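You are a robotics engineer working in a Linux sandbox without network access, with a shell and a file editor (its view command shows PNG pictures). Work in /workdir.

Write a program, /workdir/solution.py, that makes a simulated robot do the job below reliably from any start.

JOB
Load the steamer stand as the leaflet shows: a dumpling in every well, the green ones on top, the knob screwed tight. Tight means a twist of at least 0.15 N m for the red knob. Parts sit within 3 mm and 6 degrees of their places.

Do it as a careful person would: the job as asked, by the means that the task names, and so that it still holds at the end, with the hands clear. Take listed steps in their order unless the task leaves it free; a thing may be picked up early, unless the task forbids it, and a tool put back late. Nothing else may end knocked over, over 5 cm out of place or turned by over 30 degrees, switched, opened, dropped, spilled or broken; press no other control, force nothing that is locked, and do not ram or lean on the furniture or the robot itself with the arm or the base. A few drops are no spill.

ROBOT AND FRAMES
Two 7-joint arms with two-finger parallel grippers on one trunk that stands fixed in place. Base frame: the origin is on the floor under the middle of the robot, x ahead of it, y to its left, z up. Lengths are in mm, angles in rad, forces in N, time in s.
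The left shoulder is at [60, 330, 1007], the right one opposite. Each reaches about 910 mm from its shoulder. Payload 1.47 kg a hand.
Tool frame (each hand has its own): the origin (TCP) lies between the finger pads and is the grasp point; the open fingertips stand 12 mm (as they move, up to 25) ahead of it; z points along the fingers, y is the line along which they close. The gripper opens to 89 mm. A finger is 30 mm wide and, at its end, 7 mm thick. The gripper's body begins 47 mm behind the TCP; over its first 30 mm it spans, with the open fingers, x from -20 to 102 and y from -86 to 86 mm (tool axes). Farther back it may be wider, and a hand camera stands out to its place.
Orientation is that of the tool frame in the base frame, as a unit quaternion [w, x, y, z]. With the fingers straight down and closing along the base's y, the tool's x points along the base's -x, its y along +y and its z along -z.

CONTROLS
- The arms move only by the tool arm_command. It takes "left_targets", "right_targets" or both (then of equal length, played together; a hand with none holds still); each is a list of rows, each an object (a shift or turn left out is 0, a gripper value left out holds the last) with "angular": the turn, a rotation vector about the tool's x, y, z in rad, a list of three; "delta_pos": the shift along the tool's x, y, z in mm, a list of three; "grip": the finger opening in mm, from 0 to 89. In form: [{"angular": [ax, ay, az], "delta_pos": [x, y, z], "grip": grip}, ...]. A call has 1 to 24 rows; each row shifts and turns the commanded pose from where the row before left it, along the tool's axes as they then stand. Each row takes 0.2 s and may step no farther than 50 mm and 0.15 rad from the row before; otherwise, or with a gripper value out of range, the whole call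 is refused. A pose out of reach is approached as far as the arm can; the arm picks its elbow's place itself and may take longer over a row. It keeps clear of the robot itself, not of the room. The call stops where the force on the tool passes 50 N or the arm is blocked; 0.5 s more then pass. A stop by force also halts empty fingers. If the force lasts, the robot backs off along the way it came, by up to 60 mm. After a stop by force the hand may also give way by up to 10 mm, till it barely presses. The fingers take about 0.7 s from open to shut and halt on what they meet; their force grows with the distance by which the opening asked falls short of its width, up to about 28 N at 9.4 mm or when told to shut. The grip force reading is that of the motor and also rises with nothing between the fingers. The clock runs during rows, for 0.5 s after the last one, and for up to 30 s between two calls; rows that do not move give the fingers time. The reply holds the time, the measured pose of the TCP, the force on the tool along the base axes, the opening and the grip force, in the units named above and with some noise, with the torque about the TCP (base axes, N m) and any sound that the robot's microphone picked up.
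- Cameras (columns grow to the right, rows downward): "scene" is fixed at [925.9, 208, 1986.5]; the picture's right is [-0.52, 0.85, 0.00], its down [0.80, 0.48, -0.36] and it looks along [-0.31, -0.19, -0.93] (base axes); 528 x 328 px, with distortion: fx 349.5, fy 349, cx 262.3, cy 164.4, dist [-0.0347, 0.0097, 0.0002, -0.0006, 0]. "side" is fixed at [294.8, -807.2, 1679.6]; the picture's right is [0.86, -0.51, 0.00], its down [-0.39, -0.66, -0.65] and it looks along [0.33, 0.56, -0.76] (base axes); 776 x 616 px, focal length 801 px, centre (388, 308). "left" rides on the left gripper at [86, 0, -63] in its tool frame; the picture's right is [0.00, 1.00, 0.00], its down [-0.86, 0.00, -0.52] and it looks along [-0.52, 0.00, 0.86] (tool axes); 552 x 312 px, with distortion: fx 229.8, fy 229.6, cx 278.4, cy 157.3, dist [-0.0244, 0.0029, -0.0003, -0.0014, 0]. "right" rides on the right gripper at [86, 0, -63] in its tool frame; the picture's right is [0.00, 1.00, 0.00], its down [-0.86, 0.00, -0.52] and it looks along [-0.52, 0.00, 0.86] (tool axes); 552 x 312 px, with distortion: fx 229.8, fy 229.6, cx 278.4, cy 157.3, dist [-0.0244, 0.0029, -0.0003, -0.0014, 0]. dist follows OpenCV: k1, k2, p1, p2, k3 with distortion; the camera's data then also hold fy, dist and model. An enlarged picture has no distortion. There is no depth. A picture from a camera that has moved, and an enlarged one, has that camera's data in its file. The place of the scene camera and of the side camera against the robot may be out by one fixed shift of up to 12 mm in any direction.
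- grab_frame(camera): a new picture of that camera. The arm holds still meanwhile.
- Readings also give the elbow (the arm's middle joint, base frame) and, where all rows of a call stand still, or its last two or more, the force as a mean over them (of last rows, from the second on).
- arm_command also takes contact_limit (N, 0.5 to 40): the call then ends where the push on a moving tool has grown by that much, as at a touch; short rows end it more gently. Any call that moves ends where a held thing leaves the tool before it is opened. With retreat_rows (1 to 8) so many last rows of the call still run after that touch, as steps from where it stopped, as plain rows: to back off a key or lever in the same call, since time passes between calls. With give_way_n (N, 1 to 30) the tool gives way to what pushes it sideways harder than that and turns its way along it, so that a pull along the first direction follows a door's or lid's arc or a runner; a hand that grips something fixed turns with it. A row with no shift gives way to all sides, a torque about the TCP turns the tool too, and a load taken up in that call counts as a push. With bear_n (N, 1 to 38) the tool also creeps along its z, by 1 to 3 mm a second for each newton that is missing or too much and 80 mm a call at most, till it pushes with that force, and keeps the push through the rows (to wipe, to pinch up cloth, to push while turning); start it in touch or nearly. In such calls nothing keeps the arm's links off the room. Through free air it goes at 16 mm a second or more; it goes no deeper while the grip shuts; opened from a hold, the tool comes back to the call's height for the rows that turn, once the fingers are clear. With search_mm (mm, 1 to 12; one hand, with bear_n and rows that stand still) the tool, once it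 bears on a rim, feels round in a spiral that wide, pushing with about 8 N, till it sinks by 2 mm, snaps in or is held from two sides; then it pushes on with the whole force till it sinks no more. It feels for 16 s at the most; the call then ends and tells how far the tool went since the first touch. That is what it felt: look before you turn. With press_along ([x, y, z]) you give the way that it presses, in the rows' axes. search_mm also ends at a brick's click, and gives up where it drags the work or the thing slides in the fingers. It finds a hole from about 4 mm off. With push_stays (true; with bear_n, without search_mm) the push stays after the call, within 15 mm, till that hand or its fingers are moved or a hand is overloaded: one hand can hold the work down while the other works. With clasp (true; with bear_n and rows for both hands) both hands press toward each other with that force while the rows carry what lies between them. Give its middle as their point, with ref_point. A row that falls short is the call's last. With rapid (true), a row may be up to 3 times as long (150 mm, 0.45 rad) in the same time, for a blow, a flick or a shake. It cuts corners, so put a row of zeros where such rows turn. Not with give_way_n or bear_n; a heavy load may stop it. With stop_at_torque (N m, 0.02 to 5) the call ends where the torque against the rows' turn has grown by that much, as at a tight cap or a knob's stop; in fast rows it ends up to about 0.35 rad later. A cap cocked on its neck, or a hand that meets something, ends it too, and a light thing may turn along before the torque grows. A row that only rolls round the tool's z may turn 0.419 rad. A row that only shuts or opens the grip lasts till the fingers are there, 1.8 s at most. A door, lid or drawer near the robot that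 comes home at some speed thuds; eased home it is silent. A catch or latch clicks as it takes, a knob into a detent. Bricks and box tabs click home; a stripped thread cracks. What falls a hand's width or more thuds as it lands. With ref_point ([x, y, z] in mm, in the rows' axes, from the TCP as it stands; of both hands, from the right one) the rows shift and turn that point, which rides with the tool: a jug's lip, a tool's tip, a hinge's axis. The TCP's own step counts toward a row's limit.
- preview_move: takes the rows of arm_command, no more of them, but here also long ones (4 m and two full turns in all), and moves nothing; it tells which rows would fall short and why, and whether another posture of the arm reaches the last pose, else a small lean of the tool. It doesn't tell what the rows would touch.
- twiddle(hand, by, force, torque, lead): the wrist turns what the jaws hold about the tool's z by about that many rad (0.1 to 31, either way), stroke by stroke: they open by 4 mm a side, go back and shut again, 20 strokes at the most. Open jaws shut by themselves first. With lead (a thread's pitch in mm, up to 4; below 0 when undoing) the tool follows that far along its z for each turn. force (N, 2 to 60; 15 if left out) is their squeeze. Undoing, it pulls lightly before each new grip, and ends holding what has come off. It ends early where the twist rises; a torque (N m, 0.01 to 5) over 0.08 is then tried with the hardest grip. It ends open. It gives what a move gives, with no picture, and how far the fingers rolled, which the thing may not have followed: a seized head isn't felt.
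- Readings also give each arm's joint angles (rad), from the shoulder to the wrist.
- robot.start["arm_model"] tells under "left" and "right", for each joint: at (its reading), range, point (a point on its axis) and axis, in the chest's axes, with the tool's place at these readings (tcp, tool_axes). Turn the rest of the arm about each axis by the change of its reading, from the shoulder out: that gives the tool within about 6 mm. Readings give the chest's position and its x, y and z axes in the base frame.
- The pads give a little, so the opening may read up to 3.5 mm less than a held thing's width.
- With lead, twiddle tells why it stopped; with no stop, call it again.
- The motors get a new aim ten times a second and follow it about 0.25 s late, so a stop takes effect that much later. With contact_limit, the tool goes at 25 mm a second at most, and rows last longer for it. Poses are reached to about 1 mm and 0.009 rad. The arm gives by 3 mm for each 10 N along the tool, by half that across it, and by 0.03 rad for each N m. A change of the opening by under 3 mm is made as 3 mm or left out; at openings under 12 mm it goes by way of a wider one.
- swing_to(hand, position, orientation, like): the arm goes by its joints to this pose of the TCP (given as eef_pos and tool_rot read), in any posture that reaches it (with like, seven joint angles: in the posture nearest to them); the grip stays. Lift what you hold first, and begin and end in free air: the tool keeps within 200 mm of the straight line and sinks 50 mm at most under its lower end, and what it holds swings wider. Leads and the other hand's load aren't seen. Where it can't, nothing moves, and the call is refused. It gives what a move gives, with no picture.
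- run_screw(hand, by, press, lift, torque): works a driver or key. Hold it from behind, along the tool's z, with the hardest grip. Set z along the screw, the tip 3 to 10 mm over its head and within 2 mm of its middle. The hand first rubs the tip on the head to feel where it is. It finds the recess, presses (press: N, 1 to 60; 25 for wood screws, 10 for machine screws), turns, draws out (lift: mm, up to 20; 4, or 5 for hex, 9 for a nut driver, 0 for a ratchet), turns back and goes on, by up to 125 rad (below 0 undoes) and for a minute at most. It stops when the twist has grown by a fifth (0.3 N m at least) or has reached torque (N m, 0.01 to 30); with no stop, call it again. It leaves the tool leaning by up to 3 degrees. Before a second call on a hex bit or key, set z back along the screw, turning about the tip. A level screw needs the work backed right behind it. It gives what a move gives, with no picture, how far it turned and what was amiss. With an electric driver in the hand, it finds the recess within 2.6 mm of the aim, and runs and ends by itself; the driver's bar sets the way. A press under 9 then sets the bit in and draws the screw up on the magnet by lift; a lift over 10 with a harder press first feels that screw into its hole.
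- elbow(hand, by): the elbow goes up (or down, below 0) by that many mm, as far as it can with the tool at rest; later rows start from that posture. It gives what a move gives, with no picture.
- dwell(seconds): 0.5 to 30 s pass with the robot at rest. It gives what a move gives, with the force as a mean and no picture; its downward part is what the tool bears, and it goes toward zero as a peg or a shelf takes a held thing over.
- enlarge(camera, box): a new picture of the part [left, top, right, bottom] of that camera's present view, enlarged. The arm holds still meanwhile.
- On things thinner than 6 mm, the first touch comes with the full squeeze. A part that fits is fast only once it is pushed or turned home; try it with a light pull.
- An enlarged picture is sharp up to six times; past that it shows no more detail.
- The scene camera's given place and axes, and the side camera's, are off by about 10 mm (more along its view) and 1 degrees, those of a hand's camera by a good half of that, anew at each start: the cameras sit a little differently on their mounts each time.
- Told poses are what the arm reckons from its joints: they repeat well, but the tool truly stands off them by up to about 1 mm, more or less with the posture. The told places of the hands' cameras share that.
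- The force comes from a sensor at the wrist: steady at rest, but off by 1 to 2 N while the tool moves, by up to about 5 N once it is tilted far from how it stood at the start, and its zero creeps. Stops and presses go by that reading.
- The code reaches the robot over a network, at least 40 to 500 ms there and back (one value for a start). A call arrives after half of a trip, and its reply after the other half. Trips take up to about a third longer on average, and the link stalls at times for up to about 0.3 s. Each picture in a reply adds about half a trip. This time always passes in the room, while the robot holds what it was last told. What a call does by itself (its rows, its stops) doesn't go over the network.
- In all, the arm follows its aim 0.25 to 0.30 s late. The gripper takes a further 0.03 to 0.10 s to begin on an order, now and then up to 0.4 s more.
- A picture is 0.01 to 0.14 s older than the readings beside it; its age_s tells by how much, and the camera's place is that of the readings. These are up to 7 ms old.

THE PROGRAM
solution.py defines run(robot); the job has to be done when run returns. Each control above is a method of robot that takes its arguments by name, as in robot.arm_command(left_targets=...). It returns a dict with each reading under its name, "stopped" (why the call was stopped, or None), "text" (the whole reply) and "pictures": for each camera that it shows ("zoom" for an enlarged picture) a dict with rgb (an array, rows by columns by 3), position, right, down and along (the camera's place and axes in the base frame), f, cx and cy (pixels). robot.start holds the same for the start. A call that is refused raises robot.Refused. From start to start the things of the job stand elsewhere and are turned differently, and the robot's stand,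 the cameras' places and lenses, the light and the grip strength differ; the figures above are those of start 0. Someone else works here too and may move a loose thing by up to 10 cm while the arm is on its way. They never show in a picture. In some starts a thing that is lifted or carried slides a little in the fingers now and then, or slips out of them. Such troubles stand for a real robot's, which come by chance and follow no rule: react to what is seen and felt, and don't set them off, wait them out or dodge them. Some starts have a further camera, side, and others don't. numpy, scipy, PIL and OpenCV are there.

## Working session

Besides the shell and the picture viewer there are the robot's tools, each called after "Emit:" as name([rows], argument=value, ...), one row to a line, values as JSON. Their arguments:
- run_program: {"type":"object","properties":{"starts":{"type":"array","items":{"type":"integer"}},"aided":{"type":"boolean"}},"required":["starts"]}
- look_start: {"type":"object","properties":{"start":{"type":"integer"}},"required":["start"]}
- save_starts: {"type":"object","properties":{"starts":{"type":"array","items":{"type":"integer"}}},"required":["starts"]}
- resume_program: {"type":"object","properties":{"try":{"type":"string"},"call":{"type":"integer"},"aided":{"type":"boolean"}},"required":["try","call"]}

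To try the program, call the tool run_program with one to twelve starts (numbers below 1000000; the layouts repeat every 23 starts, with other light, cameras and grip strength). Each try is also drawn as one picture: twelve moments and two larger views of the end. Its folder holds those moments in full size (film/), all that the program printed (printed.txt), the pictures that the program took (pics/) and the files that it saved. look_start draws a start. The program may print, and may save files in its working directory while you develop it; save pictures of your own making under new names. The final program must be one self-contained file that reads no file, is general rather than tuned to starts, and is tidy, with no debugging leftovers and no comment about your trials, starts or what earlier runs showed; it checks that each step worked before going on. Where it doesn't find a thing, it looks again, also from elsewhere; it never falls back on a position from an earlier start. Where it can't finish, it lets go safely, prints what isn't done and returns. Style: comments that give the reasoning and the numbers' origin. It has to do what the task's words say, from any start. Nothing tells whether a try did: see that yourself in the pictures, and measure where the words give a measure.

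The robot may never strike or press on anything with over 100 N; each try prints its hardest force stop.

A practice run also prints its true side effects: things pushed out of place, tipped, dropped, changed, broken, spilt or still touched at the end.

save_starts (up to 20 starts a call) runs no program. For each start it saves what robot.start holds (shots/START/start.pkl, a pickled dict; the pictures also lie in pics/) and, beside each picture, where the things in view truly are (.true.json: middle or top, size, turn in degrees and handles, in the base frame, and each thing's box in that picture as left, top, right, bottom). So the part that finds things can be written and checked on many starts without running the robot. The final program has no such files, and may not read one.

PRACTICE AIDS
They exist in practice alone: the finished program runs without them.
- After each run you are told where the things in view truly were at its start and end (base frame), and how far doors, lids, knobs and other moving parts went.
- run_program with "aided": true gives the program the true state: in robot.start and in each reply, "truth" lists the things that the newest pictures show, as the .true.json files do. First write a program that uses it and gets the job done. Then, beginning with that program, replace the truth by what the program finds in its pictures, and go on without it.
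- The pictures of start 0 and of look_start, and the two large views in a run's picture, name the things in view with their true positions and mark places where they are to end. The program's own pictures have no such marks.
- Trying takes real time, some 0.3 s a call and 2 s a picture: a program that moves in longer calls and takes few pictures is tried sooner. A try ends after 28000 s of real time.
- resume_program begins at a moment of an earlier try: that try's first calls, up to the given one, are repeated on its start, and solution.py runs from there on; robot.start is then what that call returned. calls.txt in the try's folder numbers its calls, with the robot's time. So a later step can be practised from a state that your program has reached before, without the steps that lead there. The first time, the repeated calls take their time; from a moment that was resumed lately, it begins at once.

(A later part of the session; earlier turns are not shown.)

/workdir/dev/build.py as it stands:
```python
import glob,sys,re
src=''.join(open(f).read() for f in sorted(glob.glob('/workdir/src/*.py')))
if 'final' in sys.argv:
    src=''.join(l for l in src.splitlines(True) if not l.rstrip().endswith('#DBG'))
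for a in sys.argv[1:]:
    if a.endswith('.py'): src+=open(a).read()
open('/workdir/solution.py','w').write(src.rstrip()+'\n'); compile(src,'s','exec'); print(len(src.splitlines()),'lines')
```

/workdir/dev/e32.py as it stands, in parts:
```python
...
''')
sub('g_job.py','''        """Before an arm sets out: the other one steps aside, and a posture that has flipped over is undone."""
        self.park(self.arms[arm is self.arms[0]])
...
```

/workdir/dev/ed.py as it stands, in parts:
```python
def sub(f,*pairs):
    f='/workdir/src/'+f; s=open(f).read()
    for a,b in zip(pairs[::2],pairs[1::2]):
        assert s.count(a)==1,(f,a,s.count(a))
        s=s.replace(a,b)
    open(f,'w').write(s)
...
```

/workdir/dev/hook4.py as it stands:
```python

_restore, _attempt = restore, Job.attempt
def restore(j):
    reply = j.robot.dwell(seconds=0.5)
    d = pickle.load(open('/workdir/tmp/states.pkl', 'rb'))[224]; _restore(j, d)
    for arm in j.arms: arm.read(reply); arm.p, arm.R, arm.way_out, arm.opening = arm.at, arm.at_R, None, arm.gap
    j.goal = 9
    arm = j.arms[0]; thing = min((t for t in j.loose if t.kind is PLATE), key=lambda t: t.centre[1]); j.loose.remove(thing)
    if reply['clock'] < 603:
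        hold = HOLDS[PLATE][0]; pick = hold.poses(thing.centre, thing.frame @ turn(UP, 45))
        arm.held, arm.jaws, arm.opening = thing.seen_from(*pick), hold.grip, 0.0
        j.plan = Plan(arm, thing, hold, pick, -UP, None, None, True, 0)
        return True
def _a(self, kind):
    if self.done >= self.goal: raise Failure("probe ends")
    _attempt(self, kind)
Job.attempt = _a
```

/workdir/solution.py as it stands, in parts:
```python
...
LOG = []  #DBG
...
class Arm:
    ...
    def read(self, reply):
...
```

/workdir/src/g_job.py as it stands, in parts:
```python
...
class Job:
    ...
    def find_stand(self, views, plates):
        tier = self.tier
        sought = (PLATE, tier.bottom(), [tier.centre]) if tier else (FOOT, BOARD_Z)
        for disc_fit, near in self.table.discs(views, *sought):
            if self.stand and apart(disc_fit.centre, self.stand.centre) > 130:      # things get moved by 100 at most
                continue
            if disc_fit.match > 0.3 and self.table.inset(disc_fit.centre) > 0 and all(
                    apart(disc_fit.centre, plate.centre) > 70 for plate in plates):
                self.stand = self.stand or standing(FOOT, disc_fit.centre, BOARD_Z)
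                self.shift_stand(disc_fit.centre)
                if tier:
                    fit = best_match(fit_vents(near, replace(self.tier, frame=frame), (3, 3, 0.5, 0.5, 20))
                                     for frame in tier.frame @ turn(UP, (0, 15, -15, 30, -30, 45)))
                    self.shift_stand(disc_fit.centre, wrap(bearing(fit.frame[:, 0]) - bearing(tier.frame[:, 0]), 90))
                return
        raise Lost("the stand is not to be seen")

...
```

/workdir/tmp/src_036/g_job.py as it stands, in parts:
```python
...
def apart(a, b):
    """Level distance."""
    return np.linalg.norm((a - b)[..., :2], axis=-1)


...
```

```bash
cd /workdir && sed -i 's/if self.done >= self.goal/if self.steps_left[0] >= self.goal/' dev/hook4.py && python3 dev/build.py dev/hook4.py && python3 -m pyflakes solution.py 2>/dev/null | head; python3 -m py_compile solution.py
```

```text
2381 lines
```

Emit:
resume_program(try="058_start224", call=439)

```text
start 224: the program ran to its end; ended at 1143 s after 361 calls; force stops 0; side effects: none; picture: runs/062_start224/film.png
truly, at the start (base frame, mm): steamer stand middle [628.0, -10.0, 853.0], turned -90.0 degrees; short spacer middle [502.0, 121.0, 780.0], turned -7.0 degrees; steamer plate middle [596.0, 511.0, 777.0], turned 146.0 degrees; wheat dumpling middle [672.0, -182.0, 783.0], turned 93.0 degrees; wheat dumpling middle [636.0, -466.0, 783.0], turned -177.0 degrees; wheat dumpling middle [537.0, -201.0, 783.0], turned 104.0 degrees; wheat dumpling middle [676.0, -268.0, 783.0], turned 137.0 degrees; long spacer middle [580.0, -143.0, 788.0], turned 27.0 degrees; steamer plate middle [566.0, 302.0, 777.0], turned -70.0 degrees; wheat dumpling middle [597.0, -336.0, 783.0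], turned -93.0 degrees; wheat dumpling middle [540.0, -270.0, 783.0], turned -154.0 degrees; wheat dumpling middle [679.0, -337.0, 783.0], turned -145.0 degrees; wheat dumpling middle [609.0, -196.0, 783.0], turned -101.0 degrees; long spacer middle [653.0, -120.0, 788.0], turned -90.0 degrees; steamer plate middle [650.0, 154.0, 777.0], turned -50.0 degrees; spinach dumpling middle [536.0, -336.0, 783.0], turned -81.0 degrees
truly, at the end (base frame, mm): steamer stand middle [629.0, -9.0, 853.0], turned -90.0 degrees; short spacer middle [502.0, 121.0, 780.0], turned -7.0 degrees; steamer plate middle [596.0, 511.0, 777.0], turned 146.0 degrees; wheat dumpling middle [655.0, 25.0, 821.0], turned 111.0 degrees; wheat dumpling middle [636.0, -466.0, 783.0], turned -177.0 degrees; wheat dumpling middle [663.0, -36.0, 821.0], turned 124.0 degrees; wheat dumpling middle [569.0, 81.0, 786.0], turned -169.0 degrees; long spacer middle [559.0, -166.0, 778.0], turned -44.0 degrees; steamer plate middle [630.0, -9.0, 857.0], turned 98.0 degrees; wheat dumpling middle [603.0, -44.0, 821.0], turned -72.0 degrees; wheat dumpling middle [665.0, -34.0, 867.0], turned -149.0 degrees; wheat dumpling middle [679.0, -337.0, 783.0], turned -145.0 degrees; wheat dumpling middle [595.0, 17.0, 822.0], turned -89.0 degrees; long spacer middle [629.0, -9.0, 830.0], turned 115.0 degrees; steamer plate middle [629.0, -9.0, 811.0], turned -83.0 degrees; spinach dumpling middle [536.0, -336.0, 783.0], turned -81.0 degrees
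Not finished: probe ends.
Still to go on: wheat dumpling, wheat dumpling, wheat dumpling, long spacer, plate, green dumpling, green dumpling, green dumpling, green dumpling, short spacer, knob.
real 549
```

```bash
cd /workdir && grep "^[0-9s!]\|placed\|seated\|inspect" runs/062_start224/dbg.txt | cut -c1-190 | head -40
```

```text
survey [630.58 -10.79 775.  ] 20 [('wheat', [0.96, 0.98, 0.87, 0.87, 0.94, 0.83, 0.43, 0.31, 0.08]), ('green', [0.91, 0.94, 0.85, 0.84]), ('short', [0.96]), ('long ', [0.9]), ('knob', [0.88]
7 plate right [ 662. -137.  797.] tilt 16 pitch 0 [ 0.  72.  24.6] ('aside', array([615., 185., 778.]), 0) mark -6.9 clock 677.4
survey [629.92  -8.26 775.  ] 20 [('wheat', [0.91, 0.87, 0.88, 0.94, 0.98, 0.87, 0.43]), ('green', [0.94, 0.91, 0.85, 0.84]), ('short', [0.96]), ('long ', [0.9]), ('knob', [0.88]), ('plate',
  inspect wheat dumpling [579.61 -20.39 824.44] tilt 109 -44 match 0.83 0.92 
  inspect wheat dumpling [662.07   0.17 825.52] tilt 21 -67 match 0.79 1.0 
6 wheat dumpling left [580. -20. 824.] tilt 109 pitch -120 [ 0.   0.  20.4] ('aside', array([570.,  80., 786.]), 109) mark -13.4 clock 833.3
6 wheat dumpling left [662.   0. 826.] tilt 21 pitch -36 [10.   0.  24.4] ('aside', array([525.,  35., 788.]), 28) mark -14.1 clock 864.6
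  inspect wheat dumpling [568.74  80.41 786.37] tilt 111 -61 match 0.81 0.96 
  inspect wheat dumpling [517.99  41.05 783.5 ] tilt 0 0 match 0.85 0.9 
6 wheat dumpling left [518.  41. 784.] tilt 0 pitch -10 [-5.   0.  24.4] ('final', np.float64(821.5), 0) mark -1.5 clock 947.5
  placed [0.25 0.07 0.  ] 0.85 
  inspect wheat dumpling [ 604.54 -205.04  783.5 ] tilt 0 0 match 0.87 0.95 
7 wheat dumpling right [ 605. -205.  784.] tilt 0 pitch -10 [-5.   0.  24.4] ('final', np.float64(821.5), 0) mark -1.2 clock 1010.9
  placed [ 0.98 -0.6   0.  ] 0.89 
8 plate right [615. 185. 778.] tilt 0 pitch 0 [ 0.  72.  24.6] ('final', np.float64(857.5), 0) mark -0.4 clock 1049.6
  seated [ 0.12  0.   -0.18] 18 tilt 0.1 yaw 52.7 
  inspect wheat dumpling [ 542.36 -278.76  783.5 ] tilt 0 0 match 0.86 0.93 
9 wheat dumpling right [ 542. -279.  784.] tilt 0 pitch 0 [ 5.   0.  24.4] ('final', np.float64(867.5), 0) mark -1.1 clock 1106.2
  placed [0.86 0.45 0.  ] 0.83 
```

View /workdir/runs/062_start224/film.png

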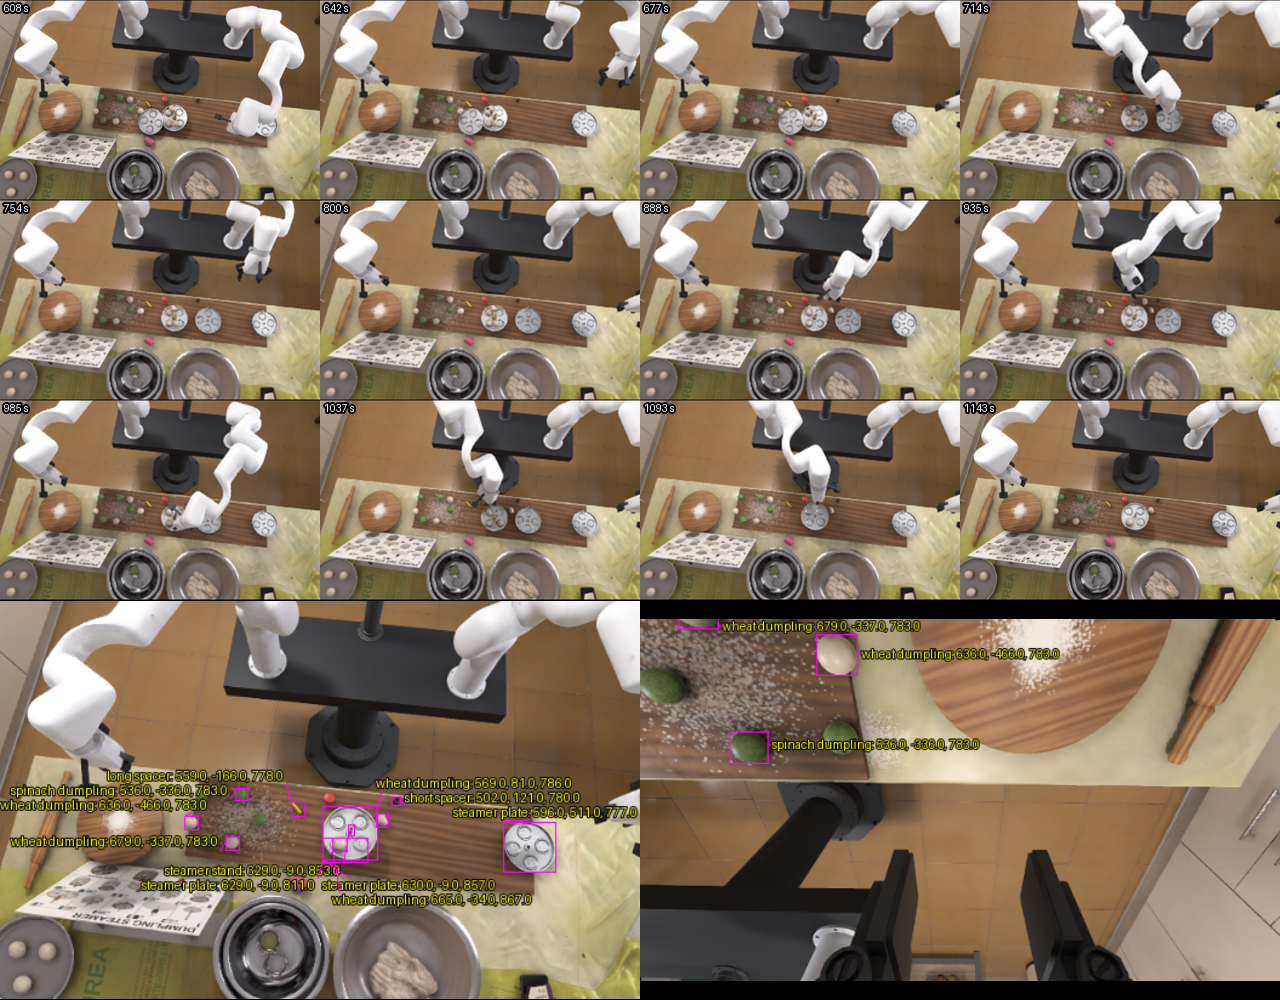

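```bash
cd /workdir && python3 - <<'EOF'
import sys; sys.path.insert(0,'dev')
from ed import *
sub('g_job.py','if self.stand and apart(disc_fit.centre, self.stand.centre) > 130: ','if self.load and apart(disc_fit.centre, self.stand.centre) > 130:  ')
EOF
python3 dev/build.py final && cp solution.py tmp/final_v5.py && rm -rf tmp/src_v5 && cp -r src tmp/src_v5 && python3 -m py_compile solution.py && awk 'length>120' solution.py | wc -l; grep -c "dbg\|pickle\|LOG\|open(" solution.py; df -h /workdir | tail -1
```

```text
2296 lines
0
2
/dev/vda        252G  9.2G   73G  12% /
```

Emit:
run_program(starts=[233,234,235,236,237,238,239,240,241,242])

```text
start 233: the program ran to its end; ended at 1851 s after 1067 calls; force stops 0; side effects: none; picture: runs/063_start233/film.png
truly, at the start (base frame, mm): steamer stand middle [678.0, 90.0, 853.0], turned -90.0 degrees; short spacer middle [774.0, 29.0, 780.0], turned 26.0 degrees; steamer plate middle [678.0, 611.0, 777.0], turned 150.0 degrees; wheat dumpling middle [560.0, -95.0, 783.0], turned 153.0 degrees; wheat dumpling middle [659.0, -241.0, 783.0], turned 71.0 degrees; wheat dumpling middle [562.0, -164.0, 783.0], turned 81.0 degrees; wheat dumpling middle [726.0, -168.0, 783.0], turned 137.0 degrees; long spacer middle [564.0, -20.0, 788.0], turned -56.0 degrees; steamer plate middle [616.0, 402.0, 777.0], turned -70.0 degrees; wheat dumpling middle [657.0, -308.0, 783.0], turned 71.0 degrees; wheat dumpling middle [669.0, -391.0, 779.0], turned 118.0 degrees; wheat dumpling middle [744.0, -253.0, 783.0], turned 18.0 degrees; wheat dumpling middle [659.0, -96.0, 783.0], turned -101.0 degrees; long spacer middle [555.0, 173.0, 788.0], turned -23.0 degrees; steamer plate middle [700.0, 254.0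, 777.0], turned -50.0 degrees; spinach dumpling middle [586.0, -270.0, 783.0], turned -105.0 degrees
truly, at the end (base frame, mm): steamer stand middle [678.0, 89.0, 853.0], turned -97.0 degrees; short spacer middle [678.0, 90.0, 914.0], turned -13.0 degrees; steamer plate middle [677.0, 89.0, 903.0], turned 82.0 degrees; wheat dumpling middle [645.0, 63.0, 867.0], turned -103.0 degrees; wheat dumpling middle [712.0, 116.0, 821.0], turned 9.0 degrees; wheat dumpling middle [704.0, 55.0, 867.0], turned 66.0 degrees; wheat dumpling middle [712.0, 114.0, 867.0], turned 63.0 degrees; long spacer middle [678.0, 90.0, 876.0], turned -47.0 degrees; steamer plate middle [678.0, 89.0, 857.0], turned -98.0 degrees; wheat dumpling middle [652.0, 125.0, 821.0], turned 103.0 degrees; wheat dumpling middle [652.0, 123.0, 867.0], turned -123.0 degrees; wheat dumpling middle [644.0, 65.0, 821.0], turned 31.0 degrees; wheat dumpling middle [705.0, 56.0, 821.0], turned -11.0 degrees; long spacer middle [677.0, 90.0, 830.0], turned -30.0 degrees; steamer plate middle [678.0, 90.0, 811.0], turned -98.0 degrees; spinach dumpling middle [702.0, 55.0, 913.0], turned -119.0 degrees
Step 4: a part slipped out of the fingers.
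Step 4: a part slipped out of the fingers.
Step 4: the fingers missed the wheat dumpling.
The stand is loaded and its knob is tight.

start 234: the program ran to its end; ended at 2235 s after 1250 calls; force stops 0; side effects: none; picture: runs/063_start234/film.png
truly, at the start (base frame, mm): steamer stand middle [678.0, 40.0, 853.0], turned -90.0 degrees; short spacer middle [570.0, 128.0, 780.0], turned 157.0 degrees; steamer plate middle [673.0, 587.0, 777.0], turned 150.0 degrees; wheat dumpling middle [573.0, -135.0, 783.0], turned -103.0 degrees; wheat dumpling middle [659.0, -291.0, 783.0], turned 71.0 degrees; wheat dumpling middle [550.0, -58.0, 783.0], turned -153.0 degrees; wheat dumpling middle [695.0, -479.0, 774.0], turned 16.0 degrees; long spacer middle [551.0, 25.0, 788.0], turned -97.0 degrees; steamer plate middle [616.0, 352.0, 777.0], turned -70.0 degrees; wheat dumpling middle [608.0, -79.0, 783.0], turned 87.0 degrees; wheat dumpling middle [727.0, -216.0, 783.0], turned 164.0 degrees; wheat dumpling middle [598.0, -439.0, 779.0], turned 148.0 degrees; wheat dumpling middle [668.0, -138.0, 783.0], turned 164.0 degrees; long spacer middle [607.0, -204.0, 788.0], turned -145.0 degrees; steamer plate middle [700.0, 204.0, 777.0], turned -50.0 degrees; spinach dumpling middle [731.0, -151.0, 783.0], turned 42.0 degrees
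truly, at the end (base frame, mm): steamer stand middle [678.0, 40.0, 853.0], turned -95.0 degrees; short spacer middle [678.0, 40.0, 914.0], turned -177.0 degrees; steamer plate middle [678.0, 40.0, 903.0], turned 174.0 degrees; wheat dumpling middle [706.0, 6.0, 867.0], turned -103.0 degrees; wheat dumpling middle [712.0, 67.0, 867.0], turned 91.0 degrees; wheat dumpling middle [711.0, 68.0, 821.0], turned -140.0 degrees; wheat dumpling middle [651.0, 72.0, 867.0], turned -149.0 degrees; long spacer middle [677.0, 40.0, 830.0], turned -95.0 degrees; steamer plate middle [678.0, 39.0, 857.0], turned -96.0 degrees; wheat dumpling middle [704.0, 6.0, 821.0], turned 97.0 degrees; wheat dumpling middle [649.0, 73.0, 821.0], turned 180.0 degrees; wheat dumpling middle [644.0, 12.0, 867.0], turned 4.0 degrees; wheat dumpling middle [644.0, 13.0, 821.0], turned 170.0 degrees; long spacer middle [678.0, 40.0, 876.0], turned -133.0 degrees; steamer plate middle [677.0, 40.0, 811.0], turned -96.0 degrees; spinach dumpling middle [706.0, 6.0, 913.0], turned 47.0 degrees
Step 6: a part slipped out of the fingers.
Step 9: a part slipped out of the fingers.
Step 12: a wheat dumpling is not where it was.
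Step 12: a part slipped out of the fingers.
The stand is loaded and its knob is tight.

start 235: the program ran to its end; ended at 2282 s after 1398 calls; force stops 0; side effects: none; picture: runs/063_start235/film.png
truly, at the start (base frame, mm): steamer stand middle [628.0, -60.0, 853.0], turned -90.0 degrees; short spacer middle [539.0, -203.0, 780.0], turned -77.0 degrees; steamer plate middle [610.0, 458.0, 777.0], turned -165.0 degrees; wheat dumpling middle [672.0, -226.0, 783.0], turned 168.0 degrees; wheat dumpling middle [609.0, -391.0, 783.0], turned 71.0 degrees; wheat dumpling middle [537.0, -251.0, 783.0], turned 104.0 degrees; wheat dumpling middle [722.0, -332.0, 783.0], turned -144.0 degrees; long spacer middle [591.0, -161.0, 788.0], turned 139.0 degrees; steamer plate middle [566.0, 252.0, 777.0], turned -70.0 degrees; wheat dumpling middle [607.0, -458.0, 783.0], turned 71.0 degrees; wheat dumpling middle [540.0, -320.0, 783.0], turned -154.0 degrees; wheat dumpling middle [670.0, -576.0, 774.0], turned 62.0 degrees; wheat dumpling middle [609.0, -246.0, 783.0], turned -101.0 degrees; long spacer middle [510.0, -168.0, 788.0], turned -80.0 degrees; steamer plate middle [650.0, 104.0, 777.0], turned -50.0 degrees; spinach dumpling middle [522.0, -424.0, 783.0], turned -54.0 degrees
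truly, at the end (base frame, mm): steamer stand middle [628.0, -60.0, 853.0], turned -92.0 degrees; short spacer middle [628.0, -60.0, 914.0], turned -70.0 degrees; steamer plate middle [628.0, -61.0, 903.0], turned 178.0 degrees; wheat dumpling middle [659.0, -31.0, 821.0], turned 167.0 degrees; wheat dumpling middle [656.0, -91.0, 867.0], turned 104.0 degrees; wheat dumpling middle [598.0, -29.0, 867.0], turned -101.0 degrees; wheat dumpling middle [599.0, -30.0, 821.0], turned -107.0 degrees; long spacer middle [628.0, -61.0, 876.0], turned -114.0 degrees; steamer plate middle [627.0, -60.0, 857.0], turned -92.0 degrees; wheat dumpling middle [596.0, -89.0, 821.0], turned 107.0 degrees; wheat dumpling middle [656.0, -92.0, 821.0], turned -115.0 degrees; wheat dumpling middle [595.0, -89.0, 867.0], turned -33.0 degrees; wheat dumpling middle [658.0, -31.0, 867.0], turned -94.0 degrees; long spacer middle [628.0, -60.0, 830.0], turned -85.0 degrees; steamer plate middle [627.0, -61.0, 811.0], turned -92.0 degrees; spinach dumpling middle [599.0, -29.0, 913.0], turned -21.0 degrees
Step 4: a part slipped out of the fingers.
Step 11: a wheat dumpling is not where it was.
Step 12: a wheat dumpling is not where it was.
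The stand is loaded and its knob is tight.

start 236: the program ran to its end; ended at 1513 s after 747 calls; force stops 0; side effects: none; picture: runs/063_start236/film.png
truly, at the start (base frame, mm): steamer stand middle [628.0, 40.0, 853.0], turned -90.0 degrees; short spacer middle [497.0, 27.0, 780.0], turned 163.0 degrees; steamer plate middle [599.0, 562.0, 777.0], turned 26.0 degrees; wheat dumpling middle [680.0, -151.0, 783.0], turned 73.0 degrees; wheat dumpling middle [588.0, -285.0, 783.0], turned -86.0 degrees; wheat dumpling middle [614.0, -132.0, 783.0], turned 167.0 degrees; wheat dumpling middle [522.0, -55.0, 783.0], turned 119.0 degrees; long spacer middle [578.0, -78.0, 788.0], turned 113.0 degrees; steamer plate middle [566.0, 352.0, 777.0], turned -70.0 degrees; wheat dumpling middle [729.0, -382.0, 783.0], turned -3.0 degrees; wheat dumpling middle [527.0, -201.0, 783.0], turned 119.0 degrees; wheat dumpling middle [658.0, -226.0, 783.0], turned 72.0 degrees; wheat dumpling middle [724.0, -222.0, 783.0], turned 55.0 degrees; long spacer middle [543.0, -136.0, 788.0], turned 43.0 degrees; steamer plate middle [650.0, 204.0, 777.0], turned -50.0 degrees; spinach dumpling middle [502.0, -285.0, 783.0], turned -15.0 degrees
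truly, at the end (base frame, mm): steamer stand middle [629.0, 39.0, 853.0], turned -91.0 degrees; short spacer middle [629.0, 39.0, 792.0], turned -176.0 degrees; steamer plate middle [629.0, 39.0, 903.0], turned -2.0 degrees; wheat dumpling middle [598.0, 9.0, 821.0], turned 97.0 degrees; wheat dumpling middle [597.0, 10.0, 867.0], turned -62.0 degrees; wheat dumpling middle [661.0, 68.0, 821.0], turned 81.0 degrees; wheat dumpling middle [659.0, 7.0, 821.0], turned 127.0 degrees; long spacer middle [629.0, 40.0, 830.0], turned 123.0 degrees; steamer plate middle [629.0, 39.0, 857.0], turned -92.0 degrees; wheat dumpling middle [599.0, 70.0, 867.0], turned 35.0 degrees; wheat dumpling middle [659.0, 8.0, 867.0], turned 137.0 degrees; wheat dumpling middle [600.0, 69.0, 821.0], turned 106.0 degrees; wheat dumpling middle [662.0, 68.0, 867.0], turned 63.0 degrees; long spacer middle [630.0, 40.0, 876.0], turned 64.0 degrees; steamer plate middle [629.0, 39.0, 811.0], turned -92.0 degrees; spinach dumpling middle [658.0, 7.0, 913.0], turned 8.0 degrees
Step 9: a wheat dumpling is not where it was.
The stand is loaded and its knob is tight.

start 237: the program ran to its end; ended at 2000 s after 1052 calls; force stops 0; side effects: none; picture: runs/063_start237/film.png
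truly, at the start (base frame, mm): steamer stand middle [628.0, 40.0, 853.0], turned -90.0 degrees; short spacer middle [510.0, 220.0, 780.0], turned -95.0 degrees; steamer plate middle [708.0, 573.0, 777.0], turned 161.0 degrees; wheat dumpling middle [702.0, -117.0, 783.0], turned 171.0 degrees; wheat dumpling middle [662.0, -415.0, 783.0], turned 5.0 degrees; wheat dumpling middle [529.0, -116.0, 783.0], turned -82.0 degrees; wheat dumpling middle [613.0, -296.0, 783.0], turned -89.0 degrees; long spacer middle [722.0, 15.0, 788.0], turned 102.0 degrees; steamer plate middle [566.0, 352.0, 777.0], turned -70.0 degrees; wheat dumpling middle [728.0, -412.0, 783.0], turned -79.0 degrees; wheat dumpling middle [529.0, -198.0, 783.0], turned 97.0 degrees; wheat dumpling middle [700.0, -250.0, 783.0], turned -14.0 degrees; wheat dumpling middle [689.0, -352.0, 783.0], turned 65.0 degrees; long spacer middle [496.0, -69.0, 788.0], turned 117.0 degrees; steamer plate middle [650.0, 204.0, 777.0], turned -50.0 degrees; spinach dumpling middle [608.0, -414.0, 783.0], turned -1.0 degrees
truly, at the end (base frame, mm): steamer stand middle [629.0, 40.0, 853.0], turned -96.0 degrees; short spacer middle [629.0, 40.0, 792.0], turned -108.0 degrees; steamer plate middle [629.0, 40.0, 903.0], turned 83.0 degrees; wheat dumpling middle [656.0, 8.0, 821.0], turned -170.0 degrees; wheat dumpling middle [595.0, 12.0, 867.0], turned 43.0 degrees; wheat dumpling middle [662.0, 68.0, 821.0], turned -70.0 degrees; wheat dumpling middle [602.0, 74.0, 821.0], turned -69.0 degrees; long spacer middle [628.0, 40.0, 830.0], turned 94.0 degrees; steamer plate middle [629.0, 40.0, 857.0], turned -97.0 degrees; wheat dumpling middle [602.0, 74.0, 867.0], turned -45.0 degrees; wheat dumpling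 middle [663.0, 67.0, 867.0], turned 115.0 degrees; wheat dumpling middle [595.0, 14.0, 821.0], turned 0.0 degrees; wheat dumpling middle [655.0, 6.0, 867.0], turned 79.0 degrees; long spacer middle [629.0, 40.0, 876.0], turned 106.0 degrees; steamer plate middle [629.0, 41.0, 811.0], turned -96.0 degrees; spinach dumpling middle [602.0, 74.0, 913.0], turned 42.0 degrees
Step 7: a part slipped out of the fingers.
Step 7: a part slipped out of the fingers.
Step 19: the fingers missed the short spacer.
The stand is loaded and its knob is tight.

start 238: the program ran to its end; ended at 1379 s after 858 calls; force stops 0; side effects: none; picture: runs/063_start238/film.png
truly, at the start (base frame, mm): steamer stand middle [628.0, -60.0, 853.0], turned -90.0 degrees; short spacer middle [494.0, -191.0, 780.0], turned 178.0 degrees; steamer plate middle [603.0, 461.0, 777.0], turned -23.0 degrees; wheat dumpling middle [639.0, -184.0, 783.0], turned -6.0 degrees; wheat dumpling middle [568.0, -164.0, 783.0], turned -175.0 degrees; wheat dumpling middle [543.0, -230.0, 783.0], turned 91.0 degrees; wheat dumpling middle [679.0, -295.0, 783.0], turned 50.0 degrees; long spacer middle [766.0, -144.0, 769.0], turned 97.0 degrees; steamer plate middle [566.0, 252.0, 777.0], turned -70.0 degrees; wheat dumpling middle [710.0, -503.0, 783.0], turned -50.0 degrees; wheat dumpling middle [540.0, -320.0, 783.0], turned -154.0 degrees; wheat dumpling middle [675.0, -399.0, 783.0], turned -171.0 degrees; wheat dumpling middle [609.0, -246.0, 783.0], turned -101.0 degrees; long spacer middle [495.0, -80.0, 788.0], turned -170.0 degrees; steamer plate middle [650.0, 104.0, 777.0], turned -50.0 degrees; spinach dumpling middle [536.0, -386.0, 783.0], turned -81.0 degrees
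truly, at the end (base frame, mm): steamer stand middle [627.0, -58.0, 853.0], turned -91.0 degrees; short spacer middle [628.0, -59.0, 792.0], turned -176.0 degrees; steamer plate middle [627.0, -58.0, 903.0], turned -91.0 degrees; wheat dumpling middle [657.0, -90.0, 821.0], turned 18.0 degrees; wheat dumpling middle [659.0, -29.0, 821.0], turned -176.0 degrees; wheat dumpling middle [597.0, -89.0, 821.0], turned 116.0 degrees; wheat dumpling middle [660.0, -29.0, 867.0], turned 74.0 degrees; long spacer middle [628.0, -59.0, 876.0], turned -68.0 degrees; steamer plate middle [628.0, -59.0, 857.0], turned -91.0 degrees; wheat dumpling middle [597.0, -89.0, 867.0], turned -61.0 degrees; wheat dumpling middle [658.0, -89.0, 867.0], turned -145.0 degrees; wheat dumpling middle [597.0, -28.0, 867.0], turned -153.0 degrees; wheat dumpling middle [597.0, -27.0, 821.0], turned -77.0 degrees; long spacer middle [627.0, -59.0, 830.0], turned -172.0 degrees; steamer plate middle [627.0, -59.0, 811.0], turned -91.0 degrees; spinach dumpling middle [658.0, -28.0, 913.0], turned -41.0 degrees
Step 13: a part slipped out of the fingers.
The stand is loaded and its knob is tight.

start 239: the program ran to its end; ended at 1609 s after 827 calls; force stops 0; side effects: none; picture: runs/063_start239/film.png
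truly, at the start (base frame, mm): steamer stand middle [578.0, -10.0, 853.0], turned -90.0 degrees; short spacer middle [558.0, -147.0, 780.0], turned 127.0 degrees; steamer plate middle [530.0, 497.0, 777.0], turned 12.0 degrees; wheat dumpling middle [630.0, -201.0, 783.0], turned 73.0 degrees; wheat dumpling middle [591.0, -353.0, 783.0], turned 58.0 degrees; wheat dumpling middle [466.0, -210.0, 783.0], turned -169.0 degrees; wheat dumpling middle [675.0, -266.0, 783.0], turned -49.0 degrees; long spacer middle [480.0, -385.0, 788.0], turned 111.0 degrees; steamer plate middle [516.0, 302.0, 777.0], turned -70.0 degrees; wheat dumpling middle [634.0, -530.0, 774.0], turned -151.0 degrees; wheat dumpling middle [490.0, -270.0, 783.0], turned -154.0 degrees; wheat dumpling middle [459.0, -442.0, 783.0], turned 77.0 degrees; wheat dumpling middle [559.0, -196.0, 783.0], turned -101.0 degrees; long spacer middle [460.0, 3.0, 788.0], turned 32.0 degrees; steamer plate middle [600.0, 154.0, 777.0], turned -50.0 degrees; spinach dumpling middle [461.0, -139.0, 783.0], turned 76.0 degrees
truly, at the end (base frame, mm): steamer stand middle [578.0, -9.0, 853.0], turned -94.0 degrees; short spacer middle [578.0, -9.0, 914.0], turned 118.0 degrees; steamer plate middle [578.0, -9.0, 903.0], turned -95.0 degrees; wheat dumpling middle [611.0, 19.0, 821.0], turned 39.0 degrees; wheat dumpling middle [546.0, -36.0, 821.0], turned 89.0 degrees; wheat dumpling middle [606.0, -41.0, 821.0], turned -163.0 degrees; wheat dumpling middle [607.0, -41.0, 867.0], turned -33.0 degrees; long spacer middle [578.0, -10.0, 876.0], turned 155.0 degrees; steamer plate middle [579.0, -9.0, 857.0], turned -95.0 degrees; wheat dumpling middle [546.0, -37.0, 867.0], turned 81.0 degrees; wheat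 dumpling middle [550.0, 24.0, 821.0], turned -133.0 degrees; wheat dumpling middle [550.0, 24.0, 867.0], turned 123.0 degrees; wheat dumpling middle [611.0, 19.0, 867.0], turned -86.0 degrees; long spacer middle [578.0, -9.0, 830.0], turned 19.0 degrees; steamer plate middle [578.0, -9.0, 811.0], turned -95.0 degrees; spinach dumpling middle [606.0, -42.0, 913.0], turned 62.0 degrees
The stand is loaded and its knob is tight.

start 240: the program ran to its end; ended at 1257 s after 740 calls; force stops 0; side effects: none; picture: runs/063_start240/film.png
truly, at the start (base frame, mm): steamer stand middle [678.0, 40.0, 853.0], turned -90.0 degrees; short spacer middle [558.0, 176.0, 780.0], turned 156.0 degrees; steamer plate middle [743.0, 565.0, 777.0], turned 47.0 degrees; wheat dumpling middle [730.0, -151.0, 783.0], turned 73.0 degrees; wheat dumpling middle [659.0, -291.0, 783.0], turned 71.0 degrees; wheat dumpling middle [587.0, -151.0, 783.0], turned 104.0 degrees; wheat dumpling middle [764.0, -258.0, 783.0], turned 31.0 degrees; long spacer middle [546.0, 20.0, 788.0], turned -152.0 degrees; steamer plate middle [616.0, 352.0, 777.0], turned -70.0 degrees; wheat dumpling middle [635.0, -369.0, 783.0], turned -139.0 degrees; wheat dumpling middle [648.0, -110.0, 783.0], turned -83.0 degrees; wheat dumpling middle [753.0, -331.0, 783.0], turned -23.0 degrees; wheat dumpling middle [562.0, -86.0, 783.0], turned -156.0 degrees; long spacer middle [571.0, -214.0, 788.0], turned 47.0 degrees; steamer plate middle [700.0, 204.0, 777.0], turned -50.0 degrees; spinach dumpling middle [556.0, -312.0, 783.0], turned 77.0 degrees
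truly, at the end (base frame, mm): steamer stand middle [677.0, 40.0, 853.0], turned -93.0 degrees; short spacer middle [677.0, 41.0, 792.0], turned 139.0 degrees; steamer plate middle [676.0, 40.0, 903.0], turned -4.0 degrees; wheat dumpling middle [645.0, 12.0, 821.0], turned 91.0 degrees; wheat dumpling middle [709.0, 69.0, 867.0], turned 66.0 degrees; wheat dumpling middle [649.0, 72.0, 821.0], turned 96.0 degrees; wheat dumpling middle [706.0, 9.0, 867.0], turned 64.0 degrees; long spacer middle [677.0, 39.0, 830.0], turned -160.0 degrees; steamer plate middle [676.0, 40.0, 857.0], turned -93.0 degrees; wheat dumpling middle [648.0, 73.0, 867.0], turned -105.0 degrees; wheat dumpling middle [705.0, 9.0, 821.0], turned -75.0 degrees; wheat dumpling middle [646.0, 11.0, 867.0], turned 9.0 degrees; wheat dumpling middle [709.0, 70.0, 821.0], turned -140.0 degrees; long spacer middle [677.0, 39.0, 876.0], turned 76.0 degrees; steamer plate middle [677.0, 40.0, 811.0], turned -93.0 degrees; spinach dumpling middle [704.0, 7.0, 913.0], turned 104.0 degrees
The stand is loaded and its knob is tight.

start 241: the program ran to its end; ended at 1581 s after 850 calls; force stops 0; side effects: none; picture: runs/063_start241/film.png
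truly, at the start (base frame, mm): steamer stand middle [628.0, -10.0, 853.0], turned -90.0 degrees; short spacer middle [547.0, -129.0, 780.0], turned 6.0 degrees; steamer plate middle [603.0, 514.0, 777.0], turned 151.0 degrees; wheat dumpling middle [680.0, -201.0, 783.0], turned 73.0 degrees; wheat dumpling middle [609.0, -341.0, 783.0], turned 71.0 degrees; wheat dumpling middle [537.0, -201.0, 783.0], turned 104.0 degrees; wheat dumpling middle [676.0, -268.0, 783.0], turned 137.0 degrees; long spacer middle [498.0, -135.0, 788.0], turned 162.0 degrees; steamer plate middle [566.0, 302.0, 777.0], turned -70.0 degrees; wheat dumpling middle [512.0, -443.0, 783.0], turned 116.0 degrees; wheat dumpling middle [540.0, -270.0, 783.0], turned -154.0 degrees; wheat dumpling middle [614.0, -178.0, 783.0], turned -142.0 degrees; wheat dumpling middle [516.0, -24.0, 783.0], turned 31.0 degrees; long spacer middle [725.0, -72.0, 788.0], turned 142.0 degrees; steamer plate middle [650.0, 154.0, 777.0], turned -50.0 degrees; spinach dumpling middle [536.0, -336.0, 783.0], turned -81.0 degrees
truly, at the end (base frame, mm): steamer stand middle [629.0, -9.0, 853.0], turned -91.0 degrees; short spacer middle [629.0, -9.0, 914.0], turned -13.0 degrees; steamer plate middle [629.0, -9.0, 903.0], turned 89.0 degrees; wheat dumpling middle [599.0, 23.0, 821.0], turned 92.0 degrees; wheat dumpling middle [599.0, 22.0, 867.0], turned 107.0 degrees; wheat dumpling middle [599.0, -38.0, 821.0], turned 128.0 degrees; wheat dumpling middle [659.0, 21.0, 867.0], turned 156.0 degrees; long spacer middle [629.0, -9.0, 830.0], turned 155.0 degrees; steamer plate middle [629.0, -9.0, 857.0], turned -91.0 degrees; wheat dumpling middle [598.0, -38.0, 867.0], turned 155.0 degrees; wheat dumpling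 middle [658.0, -40.0, 867.0], turned -131.0 degrees; wheat dumpling middle [659.0, -39.0, 821.0], turned -118.0 degrees; wheat dumpling middle [660.0, 20.0, 821.0], turned 50.0 degrees; long spacer middle [629.0, -9.0, 876.0], turned 152.0 degrees; steamer plate middle [629.0, -8.0, 811.0], turned -1.0 degrees; spinach dumpling middle [661.0, 21.0, 913.0], turned -27.0 degrees
Step 11: the fingers missed the wheat dumpling.
The stand is loaded and its knob is tight.

start 242: the program ran to its end; ended at 1467 s after 900 calls; force stops 0; side effects: none; picture: runs/063_start242/film.png
truly, at the start (base frame, mm): steamer stand middle [578.0, -10.0, 853.0], turned -90.0 degrees; short spacer middle [514.0, -118.0, 780.0], turned -106.0 degrees; steamer plate middle [600.0, 450.0, 777.0], turned -90.0 degrees; wheat dumpling middle [465.0, -409.0, 783.0], turned 167.0 degrees; wheat dumpling middle [522.0, -489.0, 779.0], turned 173.0 degrees; wheat dumpling middle [450.0, -250.0, 783.0], turned 66.0 degrees; wheat dumpling middle [650.0, -467.0, 783.0], turned -79.0 degrees; long spacer middle [467.0, 147.0, 788.0], turned 173.0 degrees; steamer plate middle [516.0, 302.0, 777.0], turned -70.0 degrees; wheat dumpling middle [627.0, -244.0, 783.0], turned 30.0 degrees; wheat dumpling middle [694.0, -349.0, 778.0], turned 94.0 degrees; wheat dumpling middle [481.0, -169.0, 783.0], turned 120.0 degrees; wheat dumpling middle [545.0, -194.0, 783.0], turned 168.0 degrees; long spacer middle [594.0, -338.0, 788.0], turned 77.0 degrees; steamer plate middle [600.0, 154.0, 777.0], turned -50.0 degrees; spinach dumpling middle [486.0, -336.0, 783.0], turned -81.0 degrees
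truly, at the end (base frame, mm): steamer stand middle [578.0, -10.0, 853.0], turned -96.0 degrees; short spacer middle [578.0, -10.0, 792.0], turned -103.0 degrees; steamer plate middle [578.0, -10.0, 903.0], turned 174.0 degrees; wheat dumpling middle [611.0, 18.0, 867.0], turned -163.0 degrees; wheat dumpling middle [544.0, -38.0, 867.0], turned -173.0 degrees; wheat dumpling middle [545.0, -38.0, 821.0], turned 81.0 degrees; wheat dumpling middle [605.0, -43.0, 867.0], turned -46.0 degrees; long spacer middle [578.0, -11.0, 830.0], turned 149.0 degrees; steamer plate middle [577.0, -10.0, 857.0], turned -96.0 degrees; wheat dumpling middle [552.0, 23.0, 821.0], turned 64.0 degrees; wheat dumpling middle [550.0, 23.0, 867.0], turned 172.0 degrees; wheat dumpling middle [611.0, 16.0, 821.0], turned 134.0 degrees; wheat dumpling middle [606.0, -43.0, 821.0], turned 173.0 degrees; long spacer middle [578.0, -10.0, 876.0], turned 110.0 degrees; steamer plate middle [579.0, -10.0, 811.0], turned -96.0 degrees; spinach dumpling middle [605.0, -44.0, 913.0], turned -62.0 degrees
Step 13: the fingers missed the long spacer.
The stand is loaded and its knob is tight.
```

```bash
cd /workdir && grep -n "dbg\|pickle\|LOG\|open(" solution.py | cut -c1-120; cat dev/z3.py; python3 dev/z3.py 063
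```

```text
1067:    def is_open(self, view, point):
1095:                    if view.holds(uv, 11 * scale) and (floors[0] > BOARD_Z or self.is_open(view, point)):
"usage: z3.py runprefix : top plate before the knob, knob after tightening, and the scene at the end"
from lib import *
ims=[];lab=[]
for d in sorted(glob.glob(f'runs/{sys.argv[1]}_*')):
    files=sorted(glob.glob(d+'/pics/*_zoom.png'),key=lambda f:int(os.path.basename(f).split('_')[0]))
    wide=[f for f in files[-9:] if json.load(open(f[:-3]+'json'))['f']<420][-1:] or files[-4:-3]
    end=cv2.imread(sorted(glob.glob(d+'/film/*.png'))[-1]); h,w=end.shape[:2]
    for im in cv2.imread(wide[0]),cv2.imread(files[-1]),end[int(.3*h):int(.8*h),int(.28*w):int(.83*w)]:
        ims.append(cv2.resize(im,(300,170),interpolation=cv2.INTER_AREA)); lab.append(d.split('start')[1])
montage(ims,'tmp/m1.png',6,1,lab)
```

View /workdir/tmp/m1.png

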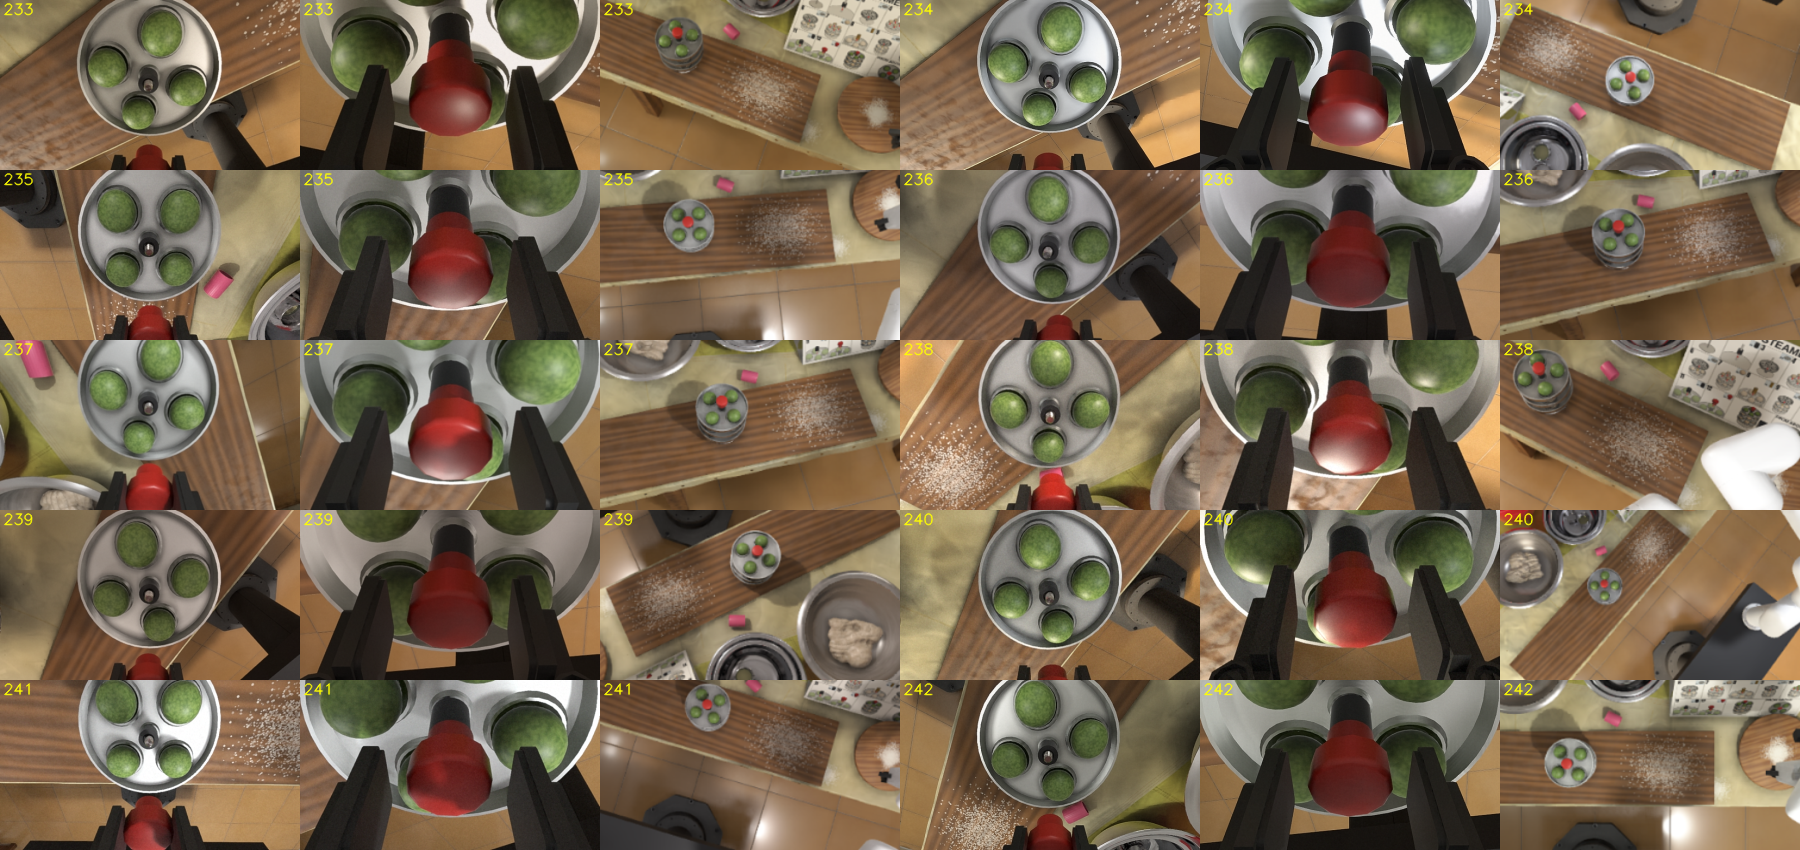

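```bash
cd /workdir && cmp solution.py tmp/final_v5.py && grep -n -i "#.*\b\(trial\|tried\|runs\?\|starts\? [0-9]\|earlier\|debug\|todo\|practice\|truth\)\b" solution.py | cut -c1-150; grep -n -i "truth\|time\.\|import " solution.py | cut -c1-100; python3 - <<'EOF'
import ast,re
s=open('/workdir/solution.py').read(); t=ast.parse(s)
names=[n.name for n in ast.walk(t) if isinstance(n,(ast.FunctionDef,ast.ClassDef))]+[x.id for n in t.body if isinstance(n,ast.Assign) for x in ast.walk(n.targets[0]) if isinstance(x,ast.Name)]
print('unused:',[n for n in set(names) if len(re.findall(r'\b'+n+r'\b',s))<2])
EOF
```

```text
580:        # The ten points on the shut tips fix the camera's pitch, and an edge that runs close behind them
9:import math
10:from contextlib import suppress
11:from dataclasses import dataclass, replace
12:from functools import cached_property
13:from itertools import islice, product
15:import cv2
16:import numpy as np
17:from scipy import ndimage
18:from scipy.optimize import least_squares
19:from scipy.spatial import cKDTree
20:from scipy.spatial.transform import Rotation
unused: ['run', '__post_init__']
```

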